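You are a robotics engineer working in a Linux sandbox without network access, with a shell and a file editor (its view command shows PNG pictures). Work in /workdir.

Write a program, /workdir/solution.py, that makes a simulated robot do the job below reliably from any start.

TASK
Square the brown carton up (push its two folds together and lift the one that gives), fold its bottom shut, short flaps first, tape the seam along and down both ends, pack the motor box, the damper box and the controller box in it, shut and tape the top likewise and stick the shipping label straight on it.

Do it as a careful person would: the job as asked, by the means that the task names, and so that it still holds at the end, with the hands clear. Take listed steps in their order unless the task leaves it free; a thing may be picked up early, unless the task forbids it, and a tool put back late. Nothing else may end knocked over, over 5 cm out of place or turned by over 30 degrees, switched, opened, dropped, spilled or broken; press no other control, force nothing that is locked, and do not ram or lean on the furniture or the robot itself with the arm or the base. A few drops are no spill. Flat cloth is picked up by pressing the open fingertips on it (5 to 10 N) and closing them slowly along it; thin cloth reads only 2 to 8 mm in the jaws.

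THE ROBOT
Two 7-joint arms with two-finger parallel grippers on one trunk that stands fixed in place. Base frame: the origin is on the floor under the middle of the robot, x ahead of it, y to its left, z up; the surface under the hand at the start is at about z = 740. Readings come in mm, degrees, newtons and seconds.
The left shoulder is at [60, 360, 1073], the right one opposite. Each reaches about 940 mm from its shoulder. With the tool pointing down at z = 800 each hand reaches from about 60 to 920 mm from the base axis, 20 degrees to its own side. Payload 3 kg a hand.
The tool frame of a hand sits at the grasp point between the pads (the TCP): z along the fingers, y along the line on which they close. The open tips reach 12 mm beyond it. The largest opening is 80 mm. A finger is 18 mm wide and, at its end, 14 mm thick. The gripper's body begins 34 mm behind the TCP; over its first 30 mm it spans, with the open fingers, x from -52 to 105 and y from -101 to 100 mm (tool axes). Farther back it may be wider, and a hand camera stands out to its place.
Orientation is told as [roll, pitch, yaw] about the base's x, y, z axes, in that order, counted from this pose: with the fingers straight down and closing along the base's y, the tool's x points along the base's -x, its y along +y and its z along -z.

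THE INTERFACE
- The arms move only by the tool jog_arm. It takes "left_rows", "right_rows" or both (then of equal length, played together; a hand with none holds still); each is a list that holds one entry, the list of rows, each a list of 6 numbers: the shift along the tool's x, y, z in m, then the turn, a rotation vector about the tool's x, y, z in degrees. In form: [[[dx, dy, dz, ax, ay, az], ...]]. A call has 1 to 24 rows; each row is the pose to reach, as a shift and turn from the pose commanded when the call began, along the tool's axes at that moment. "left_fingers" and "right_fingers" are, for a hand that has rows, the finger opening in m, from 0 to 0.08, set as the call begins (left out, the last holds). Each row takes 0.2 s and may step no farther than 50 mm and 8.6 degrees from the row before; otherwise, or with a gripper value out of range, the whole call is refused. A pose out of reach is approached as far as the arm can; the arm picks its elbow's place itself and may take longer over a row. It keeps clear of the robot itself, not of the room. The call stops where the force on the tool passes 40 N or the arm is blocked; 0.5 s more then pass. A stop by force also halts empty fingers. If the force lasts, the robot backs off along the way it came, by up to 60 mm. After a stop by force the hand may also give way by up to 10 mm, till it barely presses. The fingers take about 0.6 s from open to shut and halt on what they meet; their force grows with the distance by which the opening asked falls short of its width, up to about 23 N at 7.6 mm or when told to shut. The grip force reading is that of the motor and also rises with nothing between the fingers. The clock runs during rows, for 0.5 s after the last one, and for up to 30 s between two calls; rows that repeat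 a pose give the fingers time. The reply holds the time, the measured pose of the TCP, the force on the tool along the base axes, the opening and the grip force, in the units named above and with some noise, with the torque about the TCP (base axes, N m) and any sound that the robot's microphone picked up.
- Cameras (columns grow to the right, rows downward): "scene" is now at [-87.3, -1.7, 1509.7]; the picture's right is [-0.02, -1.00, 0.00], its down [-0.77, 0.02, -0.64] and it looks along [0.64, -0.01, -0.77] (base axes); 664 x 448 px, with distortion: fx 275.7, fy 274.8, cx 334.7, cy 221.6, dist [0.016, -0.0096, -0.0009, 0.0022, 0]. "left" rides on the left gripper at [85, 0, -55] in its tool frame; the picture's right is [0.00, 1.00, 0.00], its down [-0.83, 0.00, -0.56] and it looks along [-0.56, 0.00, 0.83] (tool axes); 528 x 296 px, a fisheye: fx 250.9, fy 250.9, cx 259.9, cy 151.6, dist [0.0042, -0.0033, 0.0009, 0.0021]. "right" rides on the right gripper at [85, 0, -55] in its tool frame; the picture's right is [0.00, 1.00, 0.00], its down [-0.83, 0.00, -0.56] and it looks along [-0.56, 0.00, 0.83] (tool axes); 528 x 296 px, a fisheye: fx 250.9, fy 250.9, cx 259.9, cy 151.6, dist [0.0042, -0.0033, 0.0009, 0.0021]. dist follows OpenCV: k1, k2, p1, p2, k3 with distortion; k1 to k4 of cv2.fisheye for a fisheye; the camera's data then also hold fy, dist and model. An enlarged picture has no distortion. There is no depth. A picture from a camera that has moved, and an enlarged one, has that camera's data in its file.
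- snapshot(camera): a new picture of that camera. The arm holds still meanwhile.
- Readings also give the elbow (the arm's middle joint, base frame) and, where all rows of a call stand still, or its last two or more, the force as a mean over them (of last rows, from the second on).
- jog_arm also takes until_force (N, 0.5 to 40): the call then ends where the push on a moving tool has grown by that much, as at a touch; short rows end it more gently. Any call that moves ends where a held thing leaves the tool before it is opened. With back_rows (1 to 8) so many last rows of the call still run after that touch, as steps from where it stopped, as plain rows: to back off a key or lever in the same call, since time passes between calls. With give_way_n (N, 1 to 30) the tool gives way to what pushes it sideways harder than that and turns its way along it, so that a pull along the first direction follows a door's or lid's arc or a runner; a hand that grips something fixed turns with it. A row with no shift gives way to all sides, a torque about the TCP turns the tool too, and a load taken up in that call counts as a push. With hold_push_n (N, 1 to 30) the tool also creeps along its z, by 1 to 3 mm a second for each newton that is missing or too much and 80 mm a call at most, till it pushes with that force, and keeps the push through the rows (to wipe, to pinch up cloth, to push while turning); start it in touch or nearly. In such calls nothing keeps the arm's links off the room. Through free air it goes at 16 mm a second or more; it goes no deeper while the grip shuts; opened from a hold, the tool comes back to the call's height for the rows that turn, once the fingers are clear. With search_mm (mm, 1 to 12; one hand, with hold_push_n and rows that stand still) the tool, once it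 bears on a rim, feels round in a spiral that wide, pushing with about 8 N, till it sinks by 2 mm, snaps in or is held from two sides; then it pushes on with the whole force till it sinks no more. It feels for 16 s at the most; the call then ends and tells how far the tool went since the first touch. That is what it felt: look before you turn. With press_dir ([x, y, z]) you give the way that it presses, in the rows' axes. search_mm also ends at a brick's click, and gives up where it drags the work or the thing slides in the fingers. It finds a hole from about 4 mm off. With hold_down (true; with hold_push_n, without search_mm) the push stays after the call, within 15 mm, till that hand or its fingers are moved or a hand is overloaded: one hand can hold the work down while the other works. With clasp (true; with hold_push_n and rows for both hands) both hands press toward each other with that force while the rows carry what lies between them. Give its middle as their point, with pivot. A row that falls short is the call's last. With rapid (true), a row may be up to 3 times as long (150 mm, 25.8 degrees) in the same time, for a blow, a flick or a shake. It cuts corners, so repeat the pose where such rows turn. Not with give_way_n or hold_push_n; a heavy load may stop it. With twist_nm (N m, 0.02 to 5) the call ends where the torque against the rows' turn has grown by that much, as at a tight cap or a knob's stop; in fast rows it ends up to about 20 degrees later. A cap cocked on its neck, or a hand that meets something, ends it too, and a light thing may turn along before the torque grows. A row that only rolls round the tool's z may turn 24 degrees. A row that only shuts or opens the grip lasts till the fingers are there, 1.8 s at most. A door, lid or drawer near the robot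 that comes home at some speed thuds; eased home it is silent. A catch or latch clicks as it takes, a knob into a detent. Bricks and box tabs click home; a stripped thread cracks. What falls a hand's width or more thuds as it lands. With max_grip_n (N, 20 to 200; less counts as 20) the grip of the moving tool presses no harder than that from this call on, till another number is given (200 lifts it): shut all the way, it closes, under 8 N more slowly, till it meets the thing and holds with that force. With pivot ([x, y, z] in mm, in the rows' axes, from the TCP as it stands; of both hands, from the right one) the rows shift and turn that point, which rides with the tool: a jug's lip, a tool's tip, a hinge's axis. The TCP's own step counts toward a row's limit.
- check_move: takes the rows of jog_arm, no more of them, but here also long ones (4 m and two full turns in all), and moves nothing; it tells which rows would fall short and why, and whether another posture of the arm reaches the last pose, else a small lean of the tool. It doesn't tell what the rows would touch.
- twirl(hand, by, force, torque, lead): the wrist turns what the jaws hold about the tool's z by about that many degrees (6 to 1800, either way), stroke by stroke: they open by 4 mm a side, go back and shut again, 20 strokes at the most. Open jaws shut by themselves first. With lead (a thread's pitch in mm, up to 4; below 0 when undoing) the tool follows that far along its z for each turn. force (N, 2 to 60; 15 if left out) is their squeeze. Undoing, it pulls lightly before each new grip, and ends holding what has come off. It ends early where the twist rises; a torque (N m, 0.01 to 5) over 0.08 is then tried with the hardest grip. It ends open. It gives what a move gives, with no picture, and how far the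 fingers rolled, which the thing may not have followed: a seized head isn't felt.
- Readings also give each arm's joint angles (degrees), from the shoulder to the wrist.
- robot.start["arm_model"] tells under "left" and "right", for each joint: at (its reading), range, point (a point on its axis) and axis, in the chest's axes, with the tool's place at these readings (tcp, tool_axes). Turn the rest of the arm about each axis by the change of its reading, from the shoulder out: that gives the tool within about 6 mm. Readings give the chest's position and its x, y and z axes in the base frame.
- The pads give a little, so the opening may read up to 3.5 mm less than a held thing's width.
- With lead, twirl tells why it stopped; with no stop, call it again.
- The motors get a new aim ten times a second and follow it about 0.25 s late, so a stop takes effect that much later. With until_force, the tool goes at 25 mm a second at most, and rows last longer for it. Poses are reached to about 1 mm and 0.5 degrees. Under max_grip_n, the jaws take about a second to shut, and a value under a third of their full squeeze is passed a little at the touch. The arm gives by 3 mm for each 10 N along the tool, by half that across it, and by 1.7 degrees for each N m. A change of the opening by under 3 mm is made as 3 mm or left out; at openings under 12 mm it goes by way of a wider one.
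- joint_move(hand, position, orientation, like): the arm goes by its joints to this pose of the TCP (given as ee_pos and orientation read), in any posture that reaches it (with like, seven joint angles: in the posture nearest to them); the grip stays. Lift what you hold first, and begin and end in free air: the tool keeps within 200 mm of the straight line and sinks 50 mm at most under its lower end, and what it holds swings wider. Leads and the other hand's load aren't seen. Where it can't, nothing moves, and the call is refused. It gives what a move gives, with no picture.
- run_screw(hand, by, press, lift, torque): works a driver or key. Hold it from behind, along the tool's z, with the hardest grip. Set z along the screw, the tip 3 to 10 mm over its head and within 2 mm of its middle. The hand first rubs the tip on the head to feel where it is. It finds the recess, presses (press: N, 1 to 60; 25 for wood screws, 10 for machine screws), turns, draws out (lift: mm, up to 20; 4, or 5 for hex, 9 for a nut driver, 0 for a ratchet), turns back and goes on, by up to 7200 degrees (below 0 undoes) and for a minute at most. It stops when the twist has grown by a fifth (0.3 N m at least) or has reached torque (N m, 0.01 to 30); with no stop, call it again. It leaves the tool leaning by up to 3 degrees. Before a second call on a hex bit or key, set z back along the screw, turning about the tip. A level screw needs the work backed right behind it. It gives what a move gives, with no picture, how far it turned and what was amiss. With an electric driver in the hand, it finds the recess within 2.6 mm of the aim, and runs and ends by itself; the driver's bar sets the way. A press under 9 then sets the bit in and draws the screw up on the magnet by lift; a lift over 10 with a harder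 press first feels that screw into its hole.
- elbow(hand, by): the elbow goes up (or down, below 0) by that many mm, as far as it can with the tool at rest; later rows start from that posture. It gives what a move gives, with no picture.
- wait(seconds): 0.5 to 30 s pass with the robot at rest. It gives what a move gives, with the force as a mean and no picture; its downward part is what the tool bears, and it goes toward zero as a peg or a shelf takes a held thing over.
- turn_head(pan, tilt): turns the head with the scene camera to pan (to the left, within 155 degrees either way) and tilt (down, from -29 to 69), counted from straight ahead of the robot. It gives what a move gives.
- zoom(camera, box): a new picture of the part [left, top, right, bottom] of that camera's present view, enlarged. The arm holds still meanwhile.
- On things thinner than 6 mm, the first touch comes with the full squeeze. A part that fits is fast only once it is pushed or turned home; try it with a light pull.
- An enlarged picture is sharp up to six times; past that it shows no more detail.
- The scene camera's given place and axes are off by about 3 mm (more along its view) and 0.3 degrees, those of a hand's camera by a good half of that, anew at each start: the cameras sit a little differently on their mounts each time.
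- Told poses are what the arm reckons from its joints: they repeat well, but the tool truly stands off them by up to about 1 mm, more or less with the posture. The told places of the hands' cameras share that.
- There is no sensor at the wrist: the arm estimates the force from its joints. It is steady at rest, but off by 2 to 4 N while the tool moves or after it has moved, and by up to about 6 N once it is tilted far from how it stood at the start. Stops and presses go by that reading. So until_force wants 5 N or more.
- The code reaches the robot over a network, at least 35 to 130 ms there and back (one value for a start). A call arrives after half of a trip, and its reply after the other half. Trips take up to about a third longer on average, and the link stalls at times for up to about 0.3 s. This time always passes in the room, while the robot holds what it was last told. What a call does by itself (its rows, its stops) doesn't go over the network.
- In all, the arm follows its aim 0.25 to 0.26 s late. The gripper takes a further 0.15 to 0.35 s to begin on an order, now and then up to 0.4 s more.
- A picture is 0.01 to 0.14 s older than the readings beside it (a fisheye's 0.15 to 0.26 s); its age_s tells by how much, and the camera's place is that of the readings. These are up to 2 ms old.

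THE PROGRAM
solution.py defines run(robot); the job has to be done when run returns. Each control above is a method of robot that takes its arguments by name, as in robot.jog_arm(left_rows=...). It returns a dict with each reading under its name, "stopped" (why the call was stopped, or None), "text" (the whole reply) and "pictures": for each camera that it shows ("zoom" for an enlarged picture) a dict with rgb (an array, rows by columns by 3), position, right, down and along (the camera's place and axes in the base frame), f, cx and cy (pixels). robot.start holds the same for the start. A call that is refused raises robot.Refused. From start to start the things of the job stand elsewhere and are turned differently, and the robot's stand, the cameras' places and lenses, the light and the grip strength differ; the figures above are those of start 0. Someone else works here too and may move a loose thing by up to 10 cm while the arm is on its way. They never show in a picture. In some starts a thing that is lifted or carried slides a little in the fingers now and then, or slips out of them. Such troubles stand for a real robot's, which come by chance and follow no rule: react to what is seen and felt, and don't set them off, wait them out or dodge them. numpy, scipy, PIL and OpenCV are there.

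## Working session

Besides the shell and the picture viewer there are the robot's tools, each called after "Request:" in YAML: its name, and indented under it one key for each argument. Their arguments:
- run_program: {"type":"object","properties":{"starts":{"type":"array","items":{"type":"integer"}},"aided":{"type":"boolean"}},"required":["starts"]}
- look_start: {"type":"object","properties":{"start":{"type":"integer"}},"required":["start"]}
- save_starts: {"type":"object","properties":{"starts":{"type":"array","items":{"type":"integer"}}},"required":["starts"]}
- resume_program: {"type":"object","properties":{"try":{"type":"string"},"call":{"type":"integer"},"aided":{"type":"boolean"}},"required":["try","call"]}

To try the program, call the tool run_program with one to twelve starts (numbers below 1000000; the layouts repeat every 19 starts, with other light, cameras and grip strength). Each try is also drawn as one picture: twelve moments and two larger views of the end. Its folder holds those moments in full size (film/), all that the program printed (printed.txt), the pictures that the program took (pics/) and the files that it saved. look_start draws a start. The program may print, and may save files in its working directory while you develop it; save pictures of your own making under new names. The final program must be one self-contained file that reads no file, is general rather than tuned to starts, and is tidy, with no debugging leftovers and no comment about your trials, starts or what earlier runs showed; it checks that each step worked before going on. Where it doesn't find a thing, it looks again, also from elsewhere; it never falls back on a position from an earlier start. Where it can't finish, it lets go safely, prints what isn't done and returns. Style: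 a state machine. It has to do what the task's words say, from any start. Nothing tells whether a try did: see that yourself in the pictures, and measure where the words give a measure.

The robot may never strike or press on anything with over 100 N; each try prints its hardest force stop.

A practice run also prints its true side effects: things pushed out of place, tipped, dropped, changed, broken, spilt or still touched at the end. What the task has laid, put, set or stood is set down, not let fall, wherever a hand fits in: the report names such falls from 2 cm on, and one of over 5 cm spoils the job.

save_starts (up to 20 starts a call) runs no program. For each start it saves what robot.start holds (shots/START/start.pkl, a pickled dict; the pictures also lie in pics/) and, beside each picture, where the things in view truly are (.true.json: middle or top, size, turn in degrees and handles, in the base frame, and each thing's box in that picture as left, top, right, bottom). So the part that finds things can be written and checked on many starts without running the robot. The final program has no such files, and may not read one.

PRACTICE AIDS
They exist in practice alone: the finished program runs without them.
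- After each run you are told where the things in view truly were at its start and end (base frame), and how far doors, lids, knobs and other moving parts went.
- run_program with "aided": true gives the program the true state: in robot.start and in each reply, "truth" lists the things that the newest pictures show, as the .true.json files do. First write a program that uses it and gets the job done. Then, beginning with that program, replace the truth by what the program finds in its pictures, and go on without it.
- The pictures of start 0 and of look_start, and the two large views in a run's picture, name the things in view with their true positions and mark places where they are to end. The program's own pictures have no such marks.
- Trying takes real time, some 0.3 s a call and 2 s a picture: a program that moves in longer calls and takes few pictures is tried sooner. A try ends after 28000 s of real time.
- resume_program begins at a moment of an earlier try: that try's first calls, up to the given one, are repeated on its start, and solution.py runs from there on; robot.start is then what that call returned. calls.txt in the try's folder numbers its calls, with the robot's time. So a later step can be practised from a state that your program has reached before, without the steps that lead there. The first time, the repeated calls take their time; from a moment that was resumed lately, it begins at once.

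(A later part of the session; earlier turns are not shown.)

Request:
run_program:
  starts: [19,20,21,22,23,25,26,27,28]
  aided: true

```text
start 19: the program ran to its end; ended at 9 s after 7 calls; force stops 0; side effects: none; picture: runs/062_start19/film.png
truly, at the start (base frame, mm): brown carton middle [576.0, -64.0, 742.0], turned -103.0 degrees; motor box middle [430.0, 62.0, 765.0], turned 165.0 degrees; brown carton inside top [532.0, -54.0, 818.0], turned -103.0 degrees; damper box middle [417.0, 157.0, 757.0], turned -60.0 degrees; controller box middle [529.0, 243.0, 755.0], turned 60.0 degrees; shipping label middle [680.0, 152.0, 815.0], turned -53.0 degrees; brown carton back top flap middle [629.0, -230.0, 751.0], turned to 0.0 degrees (shut 90.0, open 0.0); brown carton back wall middle [543.0, -210.0, 751.0], turned to 178.0 degrees (shut 90.0, open 0.0); brown carton back bottom flap middle [456.0, -191.0, 751.0], turned to 0.0 degrees (shut 90.0, open 0.0); red tape gun middle [554.0, -462.0, 769.0], turned 14.0 degrees; brown carton front top flap middle [663.0, -84.0, 742.0], turned to 0.0 degrees (shut 90.0, open 0.0); carton leaflet middle [846.0, -156.0, 873.0], turned -85.0 degrees; brown carton left top flap middle [666.0, -48.0, 748.0], turned to 0.0 degrees (shut 90.0, open 0.0); landing cloth middle [495.0, 389.0, 760.0], its own corners [[521.0, 489.0, 741.0], [556.0, 409.0, 756.0], [526.0, 338.0, 782.0], [378.0, 425.0, 741.0]], 23% lying open; brown carton left wall middle [584.0, -30.0, 748.0], turned to 2.0 degrees (shut 90.0, open 0.0); label feeder middle [701.0, 168.0, 777.0], turned -53.0 degrees
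truly, at the end (base frame, mm): brown carton middle [576.0, -64.0, 742.0], turned -103.0 degrees; motor box middle [430.0, 62.0, 765.0], turned 165.0 degrees; brown carton inside top [532.0, -54.0, 818.0], turned -103.0 degrees; damper box middle [417.0, 157.0, 757.0], turned -60.0 degrees; controller box middle [529.0, 243.0, 755.0], turned 60.0 degrees; shipping label middle [680.0, 152.0, 815.0], turned -53.0 degrees; brown carton left bottom flap middle [501.0, -11.0, 748.0], turned to 0.0 degrees (shut 90.0, open 0.0); brown carton back wall middle [543.0, -210.0, 751.0], turned to 178.0 degrees (shut 90.0, open 0.0); brown carton right wall middle [535.0, -245.0, 744.0], turned to 2.0 degrees (shut 90.0, open 0.0); brown carton left wall middle [584.0, -30.0, 748.0], turned to 2.0 degrees (shut 90.0, open 0.0); brown carton front bottom flap middle [489.0, -44.0, 742.0], turned to 0.0 degrees (shut 90.0, open 0.0); brown carton right top flap middle [618.0, -263.0, 744.0], turned to -0.0 degrees (shut 90.0, open 0.0); brown carton back top flap middle [629.0, -230.0, 751.0], turned to 0.0 degrees (shut 90.0, open 0.0); brown carton right bottom flap middle [452.0, -226.0, 744.0], turned to -0.0 degrees (shut 90.0, open 0.0); brown carton back bottom flap middle [456.0, -191.0, 751.0], turned to 0.0 degrees (shut 90.0, open 0.0); red tape gun middle [554.0, -462.0, 769.0], turned 14.0 degrees
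truly, parts that move: brown carton back top flap turns from 90 (shut) to 0 (open) degrees: 0 at the start, 0 to 0 on the way, 0 at the end; brown carton back wall turns from 90 (shut) to 0 (open) degrees: 178 at the start, 178 to 178 on the way, 178 at the end; brown carton back bottom flap turns from 90 (shut) to 0 (open) degrees: 0 at the start, 0 to 0 on the way, 0 at the end; brown carton front top flap turns from 90 (shut) to 0 (open) degrees: 0 at the start, 0 to 0 on the way, 0 at the end; brown carton left top flap turns from 90 (shut) to 0 (open) degrees: 0 at the start, 0 to 0 on the way, 0 at the end; brown carton left wall turns from 90 (shut) to 0 (open) degrees: 2 at the start, 2 to 2 on the way, 2 at the end; brown carton front bottom flap turns from 90 (shut) to 0 (open) degrees: 0 at the start, 0 to 0 on the way, 0 at the end; brown carton left bottom flap turns from 90 (shut) to 0 (open) degrees: 0 at the start, 0 to 0 on the way, 0 at the end
calls 7 real 5

start 20: the program ran to its end; ended at 10 s after 7 calls; force stops 0; side effects: none; picture: runs/062_start20/film.png
truly, at the start (base frame, mm): brown carton middle [431.0, -106.0, 742.0], turned -86.0 degrees; motor box middle [466.0, 61.0, 765.0], turned -87.0 degrees; brown carton inside top [387.0, -109.0, 818.0], turned -86.0 degrees; damper box middle [433.0, 173.0, 757.0], turned -52.0 degrees; controller box middle [552.0, 187.0, 755.0], turned 121.0 degrees; shipping label middle [674.0, 153.0, 815.0], turned -73.0 degrees; brown carton back top flap middle [529.0, -250.0, 751.0], turned to 0.0 degrees (shut 90.0, open 0.0); brown carton back wall middle [440.0, -256.0, 751.0], turned to 178.0 degrees (shut 90.0, open 0.0); brown carton front top flap middle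 [520.0, -101.0, 742.0], turned to 0.0 degrees (shut 90.0, open 0.0); brown carton left top flap middle [514.0, -66.0, 748.0], turned to 0.0 degrees (shut 90.0, open 0.0); landing cloth middle [495.0, 389.0, 760.0], its own corners [[521.0, 489.0, 741.0], [556.0, 409.0, 756.0], [526.0, 338.0, 782.0], [378.0, 425.0, 741.0]], 23% lying open; brown carton left wall middle [429.0, -71.0, 748.0], turned to 2.0 degrees (shut 90.0, open 0.0); brown carton back bottom flap middle [352.0, -261.0, 751.0], turned to 0.0 degrees (shut 90.0, open 0.0); carton leaflet middle [793.0, -153.0, 873.0], turned -96.0 degrees; brown carton front bottom flap middle [343.0, -112.0, 742.0], turned to 0.0 degrees (shut 90.0, open 0.0); brown carton left bottom flap middle [344.0, -76.0, 748.0], turned to 0.0 degrees (shut 90.0, open 0.0)
truly, at the end (base frame, mm): brown carton middle [431.0, -106.0, 742.0], turned -86.0 degrees; motor box middle [466.0, 61.0, 765.0], turned -87.0 degrees; brown carton inside top [387.0, -109.0, 818.0], turned -86.0 degrees; damper box middle [433.0, 173.0, 757.0], turned -52.0 degrees; controller box middle [552.0, 187.0, 755.0], turned 121.0 degrees; shipping label middle [674.0, 153.0, 815.0], turned -73.0 degrees; brown carton left wall middle [429.0, -71.0, 748.0], turned to 2.0 degrees (shut 90.0, open 0.0); brown carton back wall middle [440.0, -256.0, 751.0], turned to 178.0 degrees (shut 90.0, open 0.0); brown carton back top flap middle [529.0, -250.0, 751.0], turned to 0.0 degrees (shut 90.0, open 0.0); brown carton right top flap middle [527.0, -286.0, 744.0], turned to -0.0 degrees (shut 90.0, open 0.0); brown carton right wall middle [443.0, -291.0, 744.0], turned to 2.0 degrees (shut 90.0, open 0.0); brown carton left bottom flap middle [344.0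, -76.0, 748.0], turned to 0.0 degrees (shut 90.0, open 0.0); brown carton left top flap middle [514.0, -66.0, 748.0], turned to 0.0 degrees (shut 90.0, open 0.0); brown carton front bottom flap middle [343.0, -112.0, 742.0], turned to 0.0 degrees (shut 90.0, open 0.0); brown carton front top flap middle [520.0, -101.0, 742.0], turned to 0.0 degrees (shut 90.0, open 0.0); brown carton right bottom flap middle [358.0, -296.0, 744.0], turned to -0.0 degrees (shut 90.0, open 0.0)
truly, parts that move: brown carton back top flap turns from 90 (shut) to 0 (open) degrees: 0 at the start, 0 to 0 on the way, 0 at the end; brown carton back wall turns from 90 (shut) to 0 (open) degrees: 178 at the start, 178 to 178 on the way, 178 at the end; brown carton front top flap turns from 90 (shut) to 0 (open) degrees: 0 at the start, 0 to 0 on the way, 0 at the end; brown carton left top flap turns from 90 (shut) to 0 (open) degrees: 0 at the start, 0 to 0 on the way, 0 at the end; brown carton left wall turns from 90 (shut) to 0 (open) degrees: 2 at the start, 2 to 2 on the way, 2 at the end; brown carton back bottom flap turns from 90 (shut) to 0 (open) degrees: 0 at the start, 0 to 0 on the way, 0 at the end; brown carton front bottom flap turns from 90 (shut) to 0 (open) degrees: 0 at the start, 0 to 0 on the way, 0 at the end; brown carton left bottom flap turns from 90 (shut) to 0 (open) degrees: 0 at the start, 0 to 0 on the way, 0 at the end
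calls 7 real 7

start 21: the program ran to its end; ended at 11 s after 7 calls; force stops 0; side effects: none; picture: runs/062_start21/film.png
truly, at the start (base frame, mm): brown carton middle [423.0, -188.0, 742.0], turned -91.0 degrees; motor box middle [383.0, -15.0, 765.0], turned -86.0 degrees; brown carton inside top [379.0, -188.0, 818.0], turned -91.0 degrees; damper box middle [543.0, -23.0, 757.0], turned 125.0 degrees; controller box middle [412.0, 149.0, 755.0], turned 49.0 degrees; shipping label middle [595.0, 102.0, 815.0], turned -96.0 degrees; label feeder middle [621.0, 100.0, 777.0], turned -96.0 degrees; brown carton back wall middle [421.0, -338.0, 751.0], turned to 178.0 degrees (shut 90.0, open 0.0); brown carton back top flap middle [509.0, -340.0, 751.0], turned to 0.0 degrees (shut 90.0, open 0.0); brown carton back bottom flap middle [332.0, -337.0, 751.0], turned to 0.0 degrees (shut 90.0, open 0.0); landing cloth middle [445.0, 289.0, 760.0], its own corners [[471.0, 389.0, 741.0], [506.0, 310.0, 756.0], [476.0, 238.0, 782.0], [328.0, 326.0, 741.0]], 23% lying open; brown carton front top flap middle [512.0, -190.0, 742.0], turned to 0.0 degrees (shut 90.0, open 0.0); brown carton left wall middle [424.0, -153.0, 748.0], turned to 2.0 degrees (shut 90.0, open 0.0); brown carton front bottom flap middle [335.0, -187.0, 742.0], turned to 0.0 degrees (shut 90.0, open 0.0); brown carton left top flap middle [509.0, -155.0, 748.0], turned to 0.0 degrees (shut 90.0, open 0.0); red tape gun middle [518.0, -567.0, 769.0], turned 5.0 degrees
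truly, at the end (base frame, mm): brown carton middle [423.0, -188.0, 742.0], turned -91.0 degrees; motor box middle [383.0, -15.0, 765.0], turned -86.0 degrees; brown carton inside top [379.0, -188.0, 818.0], turned -91.0 degrees; damper box middle [543.0, -23.0, 757.0], turned 125.0 degrees; controller box middle [412.0, 149.0, 755.0], turned 49.0 degrees; shipping label middle [595.0, 102.0, 815.0], turned -96.0 degrees; brown carton left wall middle [424.0, -153.0, 748.0], turned to 2.0 degrees (shut 90.0, open 0.0); brown carton back top flap middle [509.0, -340.0, 751.0], turned to 0.0 degrees (shut 90.0, open 0.0); brown carton right top flap middle [505.0, -375.0, 744.0], turned to -0.0 degrees (shut 90.0, open 0.0); brown carton left bottom flap middle [339.0, -152.0, 748.0], turned to 0.0 degrees (shut 90.0, open 0.0); brown carton back wall middle [421.0, -338.0, 751.0], turned to 178.0 degrees (shut 90.0, open 0.0); brown carton right wall middle [420.0, -374.0, 744.0], turned to 2.0 degrees (shut 90.0, open 0.0); brown carton front bottom flap middle [335.0, -187.0, 742.0], turned to 0.0 degrees (shut 90.0, open 0.0); brown carton left top flap middle [509.0, -155.0, 748.0], turned to 0.0 degrees (shut 90.0, open 0.0); red tape gun middle [518.0, -567.0, 769.0], turned 5.0 degrees; brown carton back bottom flap middle [332.0, -337.0, 751.0], turned to 0.0 degrees (shut 90.0, open 0.0)
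truly, parts that move: brown carton back wall turns from 90 (shut) to 0 (open) degrees: 178 at the start, 178 to 178 on the way, 178 at the end; brown carton back top flap turns from 90 (shut) to 0 (open) degrees: 0 at the start, 0 to 0 on the way, 0 at the end; brown carton back bottom flap turns from 90 (shut) to 0 (open) degrees: 0 at the start, 0 to 0 on the way, 0 at the end; brown carton front top flap turns from 90 (shut) to 0 (open) degrees: 0 at the start, 0 to 0 on the way, 0 at the end; brown carton left wall turns from 90 (shut) to 0 (open) degrees: 2 at the start, 2 to 2 on the way, 2 at the end; brown carton front bottom flap turns from 90 (shut) to 0 (open) degrees: 0 at the start, 0 to 0 on the way, 0 at the end; brown carton left top flap turns from 90 (shut) to 0 (open) degrees: 0 at the start, 0 to 0 on the way, 0 at the end; brown carton left bottom flap turns from 90 (shut) to 0 (open) degrees: 0 at the start, 0 to 0 on the way, 0 at the end
   no leaflet
calls 7 real 6

start 22: the program ran to its end; ended at 5 s after 3 calls; force stops 0; side effects: none; picture: runs/062_start22/film.png
truly, at the start (base frame, mm): brown carton middle [587.0, -268.0, 742.0], turned -88.0 degrees; motor box middle [621.0, 96.0, 765.0], turned 26.0 degrees; brown carton inside top [543.0, -269.0, 818.0], turned -88.0 degrees; damper box middle [525.0, 32.0, 757.0], turned 79.0 degrees; controller box middle [577.0, -67.0, 755.0], turned 75.0 degrees; shipping label middle [754.0, 33.0, 815.0], turned -80.0 degrees; brown carton back bottom flap middle [503.0, -420.0, 751.0], turned to 0.0 degrees (shut 90.0, open 0.0); brown carton front bottom flap middle [499.0, -270.0, 742.0], turned to 0.0 degrees (shut 90.0, open 0.0); brown carton left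 bottom flap middle [502.0, -235.0, 748.0], turned to 0.0 degrees (shut 90.0, open 0.0); brown carton back wall middle [592.0, -418.0, 751.0], turned to 178.0 degrees (shut 90.0, open 0.0); brown carton left wall middle [586.0, -233.0, 748.0], turned to 2.0 degrees (shut 90.0, open 0.0); landing cloth middle [595.0, 239.0, 760.0], its own corners [[621.0, 339.0, 741.0], [656.0, 260.0, 756.0], [626.0, 188.0, 782.0], [478.0, 276.0, 741.0]], 23% lying open; label feeder middle [780.0, 38.0, 777.0], turned -80.0 degrees; brown carton back top flap middle [680.0, -415.0, 751.0], turned to 0.0 degrees (shut 90.0, open 0.0); brown carton front top flap middle [676.0, -265.0, 742.0], turned to 0.0 degrees (shut 90.0, open 0.0); brown carton left top flap middle [671.0, -230.0, 748.0], turned to 0.0 degrees (shut 90.0, open 0.0)
truly, at the end (base frame, mm): brown carton middle [587.0, -268.0, 742.0], turned -88.0 degrees; motor box middle [621.0, 96.0, 765.0], turned 26.0 degrees; brown carton inside top [543.0, -269.0, 818.0], turned -88.0 degrees; damper box middle [525.0, 32.0, 757.0], turned 79.0 degrees; controller box middle [577.0, -67.0, 755.0], turned 75.0 degrees; shipping label middle [754.0, 33.0, 815.0], turned -80.0 degrees; spare motor middle [545.0, 480.0, 763.0], turned -90.0 degrees; lens filter tin middle [545.0, 575.0, 761.0], turned -90.0 degrees; brown carton back bottom flap middle [503.0, -420.0, 751.0], turned to 0.0 degrees (shut 90.0, open 0.0); brown carton right bottom flap middle [508.0, -455.0, 744.0], turned to -0.0 degrees (shut 90.0, open 0.0); brown carton back wall middle [592.0, -418.0, 751.0], turned to 178.0 degrees (shut 90.0, open 0.0); spare battery middle [545.0, 670.0, 762.0], turned -90.0 degrees; wind meter middle [650.0, 528.0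, 760.0], turned -90.0 degrees; spare battery middle [650.0, 623.0, 762.0], turned -90.0 degrees; brown carton front bottom flap middle [499.0, -270.0, 742.0], turned to 0.0 degrees (shut 90.0, open 0.0)
truly, parts that move: brown carton back bottom flap turns from 90 (shut) to 0 (open) degrees: 0 at the start, 0 to 0 on the way, 0 at the end; brown carton front bottom flap turns from 90 (shut) to 0 (open) degrees: 0 at the start, 0 to 0 on the way, 0 at the end; brown carton left bottom flap turns from 90 (shut) to 0 (open) degrees: 0 at the start, 0 to 0 on the way, 0 at the end; brown carton back wall turns from 90 (shut) to 0 (open) degrees: 178 at the start, 178 to 178 on the way, 178 at the end; brown carton left wall turns from 90 (shut) to 0 (open) degrees: 2 at the start, 2 to 2 on the way, 2 at the end; brown carton back top flap turns from 90 (shut) to 0 (open) degrees: 0 at the start, 0 to 0 on the way, 0 at the end; brown carton front top flap turns from 90 (shut) to 0 (open) degrees: 0 at the start, 0 to 0 on the way, 0 at the end; brown carton left top flap turns from 90 (shut) to 0 (open) degrees: 0 at the start, 0 to 0 on the way, 0 at the end
   no leaflet
   no truth 'red tape gun'
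survey: no truth
too much trouble 3
calls 3 real 2

start 23: the program ran to its end; ended at 10 s after 7 calls; force stops 0; side effects: none; picture: runs/062_start23/film.png
truly, at the start (base frame, mm): brown carton middle [579.0, -89.0, 742.0], turned -70.0 degrees; motor box middle [551.0, 87.0, 765.0], turned -105.0 degrees; brown carton inside top [537.0, -105.0, 818.0], turned -70.0 degrees; damper box middle [463.0, 248.0, 757.0], turned -79.0 degrees; controller box middle [570.0, 234.0, 755.0], turned -155.0 degrees; shipping label middle [751.0, 125.0, 815.0], turned -87.0 degrees; brown carton back wall middle [630.0, -230.0, 751.0], turned to 178.0 degrees (shut 90.0, open 0.0); brown carton back top flap middle [714.0, -200.0, 751.0], turned to 0.0 degrees (shut 90.0, open 0.0); brown carton back bottom flap middle [546.0, -261.0, 751.0], turned to 0.0 degrees (shut 90.0, open 0.0); landing cloth middle [545.0, 389.0, 760.0], its own corners [[571.0, 489.0, 741.0], [606.0, 410.0, 756.0], [576.0, 338.0, 782.0], [428.0, 426.0, 741.0]], 23% lying open; brown carton front top flap middle [663.0, -59.0, 742.0], turned to 0.0 degrees (shut 90.0, open 0.0); brown carton left wall middle [567.0, -56.0, 748.0], turned to 2.0 degrees (shut 90.0, open 0.0); brown carton left top flap middle [647.0, -27.0, 748.0], turned to 0.0 degrees (shut 90.0, open 0.0); red tape gun middle [649.0, -423.0, 769.0], turned 12.0 degrees; brown carton front bottom flap middle [495.0, -120.0, 742.0], turned to 0.0 degrees (shut 90.0, open 0.0); carton leaflet middle [955.0, -154.0, 873.0], turned -90.0 degrees
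truly, at the end (base frame, mm): brown carton middle [579.0, -89.0, 742.0], turned -70.0 degrees; motor box middle [551.0, 87.0, 765.0], turned -105.0 degrees; brown carton inside top [537.0, -105.0, 818.0], turned -70.0 degrees; damper box middle [463.0, 248.0, 757.0], turned -79.0 degrees; controller box middle [570.0, 234.0, 755.0], turned -155.0 degrees; shipping label middle [751.0, 125.0, 815.0], turned -87.0 degrees; brown carton back bottom flap middle [546.0, -261.0, 751.0], turned to 0.0 degrees (shut 90.0, open 0.0); brown carton left wall middle [567.0, -56.0, 748.0], turned to 2.0 degrees (shut 90.0, open 0.0); brown carton right bottom flap middle [562.0, -292.0, 744.0], turned to -0.0 degrees (shut 90.0, open 0.0); brown carton left top flap middle [647.0, -27.0, 748.0], turned to 0.0 degrees (shut 90.0, open 0.0); brown carton back wall middle [630.0, -230.0, 751.0], turned to 178.0 degrees (shut 90.0, open 0.0); red tape gun middle [649.0, -423.0, 769.0], turned 12.0 degrees; brown carton right wall middle [642.0, -264.0, 744.0], turned to 2.0 degrees (shut 90.0, open 0.0); brown carton front top flap middle [663.0, -59.0, 742.0], turned to 0.0 degrees (shut 90.0, open 0.0); brown carton left bottom flap middle [487.0, -85.0, 748.0], turned to 0.0 degrees (shut 90.0, open 0.0); brown carton front bottom flap middle [495.0, -120.0, 742.0], turned to 0.0 degrees (shut 90.0, open 0.0)
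truly, parts that move: brown carton back wall turns from 90 (shut) to 0 (open) degrees: 178 at the start, 178 to 178 on the way, 178 at the end; brown carton back top flap turns from 90 (shut) to 0 (open) degrees: 0 at the start, 0 to 0 on the way, 0 at the end; brown carton back bottom flap turns from 90 (shut) to 0 (open) degrees: 0 at the start, 0 to 0 on the way, 0 at the end; brown carton front top flap turns from 90 (shut) to 0 (open) degrees: 0 at the start, 0 to 0 on the way, 0 at the end; brown carton left wall turns from 90 (shut) to 0 (open) degrees: 2 at the start, 2 to 2 on the way, 2 at the end; brown carton left top flap turns from 90 (shut) to 0 (open) degrees: 0 at the start, 0 to 0 on the way, 0 at the end; brown carton front bottom flap turns from 90 (shut) to 0 (open) degrees: 0 at the start, 0 to 0 on the way, 0 at the end; brown carton left bottom flap turns from 90 (shut) to 0 (open) degrees: 0 at the start, 0 to 0 on the way, 0 at the end
calls 7 real 5

start 25: the program ran to its end; ended at 5 s after 3 calls; force stops 0; side effects: none; picture: runs/062_start25/film.png
truly, at the start (base frame, mm): brown carton middle [763.0, -235.0, 742.0], turned -91.0 degrees; motor box middle [605.0, -23.0, 765.0], turned 107.0 degrees; brown carton inside top [718.0, -235.0, 818.0], turned -91.0 degrees; damper box middle [589.0, 74.0, 757.0], turned -15.0 degrees; controller box middle [708.0, -13.0, 755.0], turned 90.0 degrees; shipping label middle [832.0, -17.0, 815.0], turned -96.0 degrees; brown carton back bottom flap middle [673.0, -384.0, 751.0], turned to 0.0 degrees (shut 90.0, open 0.0); landing cloth middle [645.0, 239.0, 760.0], its own corners [[671.0, 339.0, 741.0], [706.0, 260.0, 756.0], [676.0, 188.0, 782.0], [528.0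, 276.0, 741.0]], 23% lying open; brown carton right bottom flap middle [676.0, -420.0, 744.0], turned to -0.0 degrees (shut 90.0, open 0.0); brown carton front bottom flap middle [674.0, -235.0, 742.0], turned to 0.0 degrees (shut 90.0, open 0.0); brown carton left bottom flap middle [678.0, -199.0, 748.0], turned to 0.0 degrees (shut 90.0, open 0.0); brown carton back wall middle [762.0, -385.0, 751.0], turned to 178.0 degrees (shut 90.0, open 0.0); brown carton left wall middle [763.0, -200.0, 748.0], turned to 2.0 degrees (shut 90.0, open 0.0); spare motor middle [595.0, 480.0, 763.0], turned -90.0 degrees
truly, at the end (base frame, mm): brown carton middle [763.0, -235.0, 742.0], turned -91.0 degrees; motor box middle [605.0, -23.0, 765.0], turned 107.0 degrees; brown carton inside top [718.0, -235.0, 818.0], turned -91.0 degrees; damper box middle [589.0, 74.0, 757.0], turned -15.0 degrees; controller box middle [708.0, -13.0, 755.0], turned 90.0 degrees; shipping label middle [832.0, -17.0, 815.0], turned -96.0 degrees; spare motor middle [595.0, 480.0, 763.0], turned -90.0 degrees; lens filter tin middle [595.0, 575.0, 761.0], turned -90.0 degrees; spare battery middle [595.0, 670.0, 762.0], turned -90.0 degrees
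truly, parts that move: brown carton back bottom flap turns from 90 (shut) to 0 (open) degrees: 0 at the start, 0 to 0 on the way, 0 at the end; brown carton right bottom flap turns from 90 (shut) to 0 (open) degrees: -0 at the start, -0 to -0 on the way, -0 at the end; brown carton front bottom flap turns from 90 (shut) to 0 (open) degrees: 0 at the start, 0 to 0 on the way, 0 at the end; brown carton left bottom flap turns from 90 (shut) to 0 (open) degrees: 0 at the start, 0 to 0 on the way, 0 at the end; brown carton back wall turns from 90 (shut) to 0 (open) degrees: 178 at the start, 178 to 178 on the way, 178 at the end; brown carton left wall turns from 90 (shut) to 0 (open) degrees: 2 at the start, 2 to 2 on the way, 2 at the end
   no leaflet
   no truth 'red tape gun'
survey: no truth
too much trouble 3
calls 3 real 2

start 26: the program ran to its end; ended at 10 s after 7 calls; force stops 0; side effects: none; picture: runs/062_start26/film.png
truly, at the start (base frame, mm): brown carton middle [513.0, -38.0, 742.0], turned -83.0 degrees; motor box middle [548.0, 139.0, 765.0], turned 103.0 degrees; brown carton inside top [468.0, -43.0, 818.0], turned -83.0 degrees; damper box middle [426.0, 315.0, 757.0], turned -177.0 degrees; controller box middle [436.0, 162.0, 755.0], turned -165.0 degrees; shipping label middle [637.0, 178.0, 815.0], turned -85.0 degrees; brown carton back wall middle [530.0, -187.0, 751.0], turned to 178.0 degrees (shut 90.0, open 0.0); brown carton back bottom flap middle [441.0, -197.0, 751.0], turned to 0.0 degrees (shut 90.0, open 0.0); brown carton back top flap middle [618.0, -177.0, 751.0], turned to 0.0 degrees (shut 90.0, open 0.0); landing cloth middle [495.0, 439.0, 760.0], its own corners [[521.0, 539.0, 741.0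], [556.0, 460.0, 756.0], [526.0, 388.0, 782.0], [378.0, 476.0, 741.0]], 23% lying open; brown carton left wall middle [509.0, -3.0, 748.0], turned to 2.0 degrees (shut 90.0, open 0.0); brown carton front bottom flap middle [424.0, -48.0, 742.0], turned to 0.0 degrees (shut 90.0, open 0.0); brown carton front top flap middle [601.0, -28.0, 742.0], turned to 0.0 degrees (shut 90.0, open 0.0); brown carton left bottom flap middle [424.0, -13.0, 748.0], turned to 0.0 degrees (shut 90.0, open 0.0); brown carton left top flap middle [593.0, 7.0, 748.0], turned to 0.0 degrees (shut 90.0, open 0.0); label feeder middle [663.0, 181.0, 777.0], turned -85.0 degrees
truly, at the end (base frame, mm): brown carton middle [513.0, -38.0, 742.0], turned -83.0 degrees; motor box middle [548.0, 139.0, 765.0], turned 103.0 degrees; brown carton inside top [468.0, -43.0, 818.0], turned -83.0 degrees; damper box middle [426.0, 315.0, 757.0], turned -177.0 degrees; controller box middle [436.0, 162.0, 755.0], turned -165.0 degrees; shipping label middle [637.0, 178.0, 815.0], turned -85.0 degrees; brown carton left wall middle [509.0, -3.0, 748.0], turned to 2.0 degrees (shut 90.0, open 0.0); brown carton back wall middle [530.0, -187.0, 751.0], turned to 178.0 degrees (shut 90.0, open 0.0); brown carton right wall middle [534.0, -222.0, 744.0], turned to 2.0 degrees (shut 90.0, open 0.0); red tape gun middle [599.0, -371.0, 769.0], turned 4.0 degrees; brown carton left bottom flap middle [424.0, -13.0, 748.0], turned to 0.0 degrees (shut 90.0, open 0.0); brown carton left top flap middle [593.0, 7.0, 748.0], turned to 0.0 degrees (shut 90.0, open 0.0); brown carton right bottom flap middle [449.0, -231.0, 744.0], turned to -0.0 degrees (shut 90.0, open 0.0); brown carton back bottom flap middle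 [441.0, -197.0, 751.0], turned to 0.0 degrees (shut 90.0, open 0.0); brown carton right top flap middle [618.0, -212.0, 744.0], turned to -0.0 degrees (shut 90.0, open 0.0); brown carton back top flap middle [618.0, -177.0, 751.0], turned to 0.0 degrees (shut 90.0, open 0.0)
truly, parts that move: brown carton back wall turns from 90 (shut) to 0 (open) degrees: 178 at the start, 178 to 178 on the way, 178 at the end; brown carton back bottom flap turns from 90 (shut) to 0 (open) degrees: 0 at the start, 0 to 0 on the way, 0 at the end; brown carton back top flap turns from 90 (shut) to 0 (open) degrees: 0 at the start, 0 to 0 on the way, 0 at the end; brown carton left wall turns from 90 (shut) to 0 (open) degrees: 2 at the start, 2 to 2 on the way, 2 at the end; brown carton front bottom flap turns from 90 (shut) to 0 (open) degrees: 0 at the start, 0 to 0 on the way, 0 at the end; brown carton front top flap turns from 90 (shut) to 0 (open) degrees: 0 at the start, 0 to 0 on the way, 0 at the end; brown carton left bottom flap turns from 90 (shut) to 0 (open) degrees: 0 at the start, 0 to 0 on the way, 0 at the end; brown carton left top flap turns from 90 (shut) to 0 (open) degrees: 0 at the start, 0 to 0 on the way, 0 at the end
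   no leaflet
calls 7 real 6

start 27: the program ran to its end; ended at 5 s after 3 calls; force stops 0; side effects: none; picture: runs/062_start27/film.png
truly, at the start (base frame, mm): brown carton middle [710.0, -212.0, 742.0], turned -106.0 degrees; motor box middle [546.0, -1.0, 765.0], turned 170.0 degrees; brown carton inside top [667.0, -199.0, 818.0], turned -106.0 degrees; damper box middle [595.0, 153.0, 757.0], turned 38.0 degrees; controller box middle [707.0, 139.0, 755.0], turned -164.0 degrees; shipping label middle [835.0, 80.0, 815.0], turned -121.0 degrees; brown carton back bottom flap middle [584.0, -331.0, 751.0], turned to 0.0 degrees (shut 90.0, open 0.0); brown carton right bottom flap middle [578.0, -366.0, 744.0], turned to -0.0 degrees (shut 90.0, open 0.0); brown carton back wall middle [669.0, -356.0, 751.0], turned to 178.0 degrees (shut 90.0, open 0.0); brown carton front bottom flap middle [625.0, -187.0, 742.0], turned to 0.0 degrees (shut 90.0, open 0.0); brown carton left bottom flap middle [638.0, -154.0, 748.0], turned to 0.0 degrees (shut 90.0, open 0.0); landing cloth middle [645.0, 289.0, 760.0], its own corners [[671.0, 389.0, 741.0], [706.0, 309.0, 756.0], [676.0, 238.0, 782.0], [528.0, 325.0, 741.0]], 23% lying open; brown carton left wall middle [720.0, -178.0, 748.0], turned to 2.0 degrees (shut 90.0, open 0.0); brown carton back top flap middle [754.0, -380.0, 751.0], turned to 0.0 degrees (shut 90.0, open 0.0); brown carton front top flap middle [796.0, -236.0, 742.0], turned to 0.0 degrees (shut 90.0, open 0.0); brown carton left top flap middle [801.0, -201.0, 748.0], turned to 0.0 degrees (shut 90.0, open 0.0)
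truly, at the end (base frame, mm): brown carton middle [710.0, -212.0, 742.0], turned -106.0 degrees; motor box middle [546.0, -1.0, 765.0], turned 170.0 degrees; brown carton inside top [667.0, -199.0, 818.0], turned -106.0 degrees; damper box middle [595.0, 153.0, 757.0], turned 38.0 degrees; controller box middle [707.0, 139.0, 755.0], turned -164.0 degrees; shipping label middle [835.0, 80.0, 815.0], turned -121.0 degrees; spare motor middle [595.0, 530.0, 763.0], turned -90.0 degrees; lens filter tin middle [595.0, 625.0, 761.0], turned -90.0 degrees; brown carton right bottom flap middle [578.0, -366.0, 744.0], turned to -0.0 degrees (shut 90.0, open 0.0); brown carton back bottom flap middle [584.0, -331.0, 751.0], turned to 0.0 degrees (shut 90.0, open 0.0)
truly, parts that move: brown carton back bottom flap turns from 90 (shut) to 0 (open) degrees: 0 at the start, 0 to 0 on the way, 0 at the end; brown carton right bottom flap turns from 90 (shut) to 0 (open) degrees: -0 at the start, -0 to -0 on the way, -0 at the end; brown carton back wall turns from 90 (shut) to 0 (open) degrees: 178 at the start, 178 to 178 on the way, 178 at the end; brown carton front bottom flap turns from 90 (shut) to 0 (open) degrees: 0 at the start, 0 to 0 on the way, 0 at the end; brown carton left bottom flap turns from 90 (shut) to 0 (open) degrees: 0 at the start, 0 to 0 on the way, 0 at the end; brown carton left wall turns from 90 (shut) to 0 (open) degrees: 2 at the start, 2 to 2 on the way, 2 at the end; brown carton back top flap turns from 90 (shut) to 0 (open) degrees: 0 at the start, 0 to 0 on the way, 0 at the end; brown carton front top flap turns from 90 (shut) to 0 (open) degrees: 0 at the start, 0 to 0 on the way, 0 at the end
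   no leaflet
   no truth 'red tape gun'
survey: no truth
too much trouble 3
calls 3 real 3

start 28: the program ran to its end; ended at 9 s after 7 calls; force stops 0; side effects: none; picture: runs/062_start28/film.png
truly, at the start (base frame, mm): brown carton middle [638.0, -94.0, 742.0], turned -77.0 degrees; motor box middle [510.0, 64.0, 765.0], turned 148.0 degrees; brown carton inside top [594.0, -104.0, 818.0], turned -77.0 degrees; damper box middle [456.0, 223.0, 757.0], turned -165.0 degrees; controller box middle [604.0, 165.0, 755.0], turned 85.0 degrees; shipping label middle [713.0, 153.0, 815.0], turned -97.0 degrees; brown carton back bottom flap middle [585.0, -260.0, 751.0], turned to 0.0 degrees (shut 90.0, open 0.0); brown carton back wall middle [671.0, -240.0, 751.0], turned to 178.0 degrees (shut 90.0, open 0.0); brown carton front bottom flap middle [551.0, -114.0, 742.0], turned to 0.0 degrees (shut 90.0, open 0.0); brown carton left bottom flap middle [547.0, -79.0, 748.0], turned to 0.0 degrees (shut 90.0, open 0.0); brown carton left wall middle [630.0, -60.0, 748.0], turned to 2.0 degrees (shut 90.0, open 0.0); brown carton back top flap middle [758.0, -220.0, 751.0], turned to 0.0 degrees (shut 90.0, open 0.0); landing cloth middle [545.0, 389.0, 760.0], its own corners [[571.0, 489.0, 741.0], [606.0, 409.0, 756.0], [576.0, 338.0, 782.0], [428.0, 425.0, 741.0]], 23% lying open; brown carton front top flap middle [724.0, -74.0, 742.0], turned to 0.0 degrees (shut 90.0, open 0.0); brown carton left top flap middle [713.0, -41.0, 748.0], turned to 0.0 degrees (shut 90.0, open 0.0); label feeder middle [738.0, 150.0, 777.0], turned -97.0 degrees
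truly, at the end (base frame, mm): brown carton middle [638.0, -94.0, 742.0], turned -77.0 degrees; motor box middle [510.0, 64.0, 765.0], turned 148.0 degrees; brown carton inside top [594.0, -104.0, 818.0], turned -77.0 degrees; damper box middle [456.0, 223.0, 757.0], turned -165.0 degrees; controller box middle [604.0, 165.0, 755.0], turned 85.0 degrees; shipping label middle [713.0, 153.0, 815.0], turned -97.0 degrees; brown carton left wall middle [630.0, -60.0, 748.0], turned to 2.0 degrees (shut 90.0, open 0.0); brown carton back bottom flap middle [585.0, -260.0, 751.0], turned to 0.0 degrees (shut 90.0, open 0.0); brown carton right bottom flap middle [596.0, -293.0, 744.0], turned to -0.0 degrees (shut 90.0, open 0.0); red tape gun middle [596.0, -459.0, 769.0], turned 31.0 degrees; brown carton back wall middle [671.0, -240.0, 751.0], turned to 178.0 degrees (shut 90.0, open 0.0); brown carton right wall middle [679.0, -274.0, 744.0], turned to 2.0 degrees (shut 90.0, open 0.0); brown carton left top flap middle [713.0, -41.0, 748.0], turned to 0.0 degrees (shut 90.0, open 0.0); brown carton left bottom flap middle [547.0, -79.0, 748.0], turned to 0.0 degrees (shut 90.0, open 0.0); brown carton front top flap middle [724.0, -74.0, 742.0], turned to 0.0 degrees (shut 90.0, open 0.0); brown carton front bottom flap middle [551.0, -114.0, 742.0], turned to 0.0 degrees (shut 90.0, open 0.0)
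truly, parts that move: brown carton back bottom flap turns from 90 (shut) to 0 (open) degrees: 0 at the start, 0 to 0 on the way, 0 at the end; brown carton back wall turns from 90 (shut) to 0 (open) degrees: 178 at the start, 178 to 178 on the way, 178 at the end; brown carton front bottom flap turns from 90 (shut) to 0 (open) degrees: 0 at the start, 0 to 0 on the way, 0 at the end; brown carton left bottom flap turns from 90 (shut) to 0 (open) degrees: 0 at the start, 0 to 0 on the way, 0 at the end; brown carton left wall turns from 90 (shut) to 0 (open) degrees: 2 at the start, 2 to 2 on the way, 2 at the end; brown carton back top flap turns from 90 (shut) to 0 (open) degrees: 0 at the start, 0 to 0 on the way, 0 at the end; brown carton front top flap turns from 90 (shut) to 0 (open) degrees: 0 at the start, 0 to 0 on the way, 0 at the end; brown carton left top flap turns from 90 (shut) to 0 (open) degrees: 0 at the start, 0 to 0 on the way, 0 at the end
   no leaflet
calls 7 real 5
```

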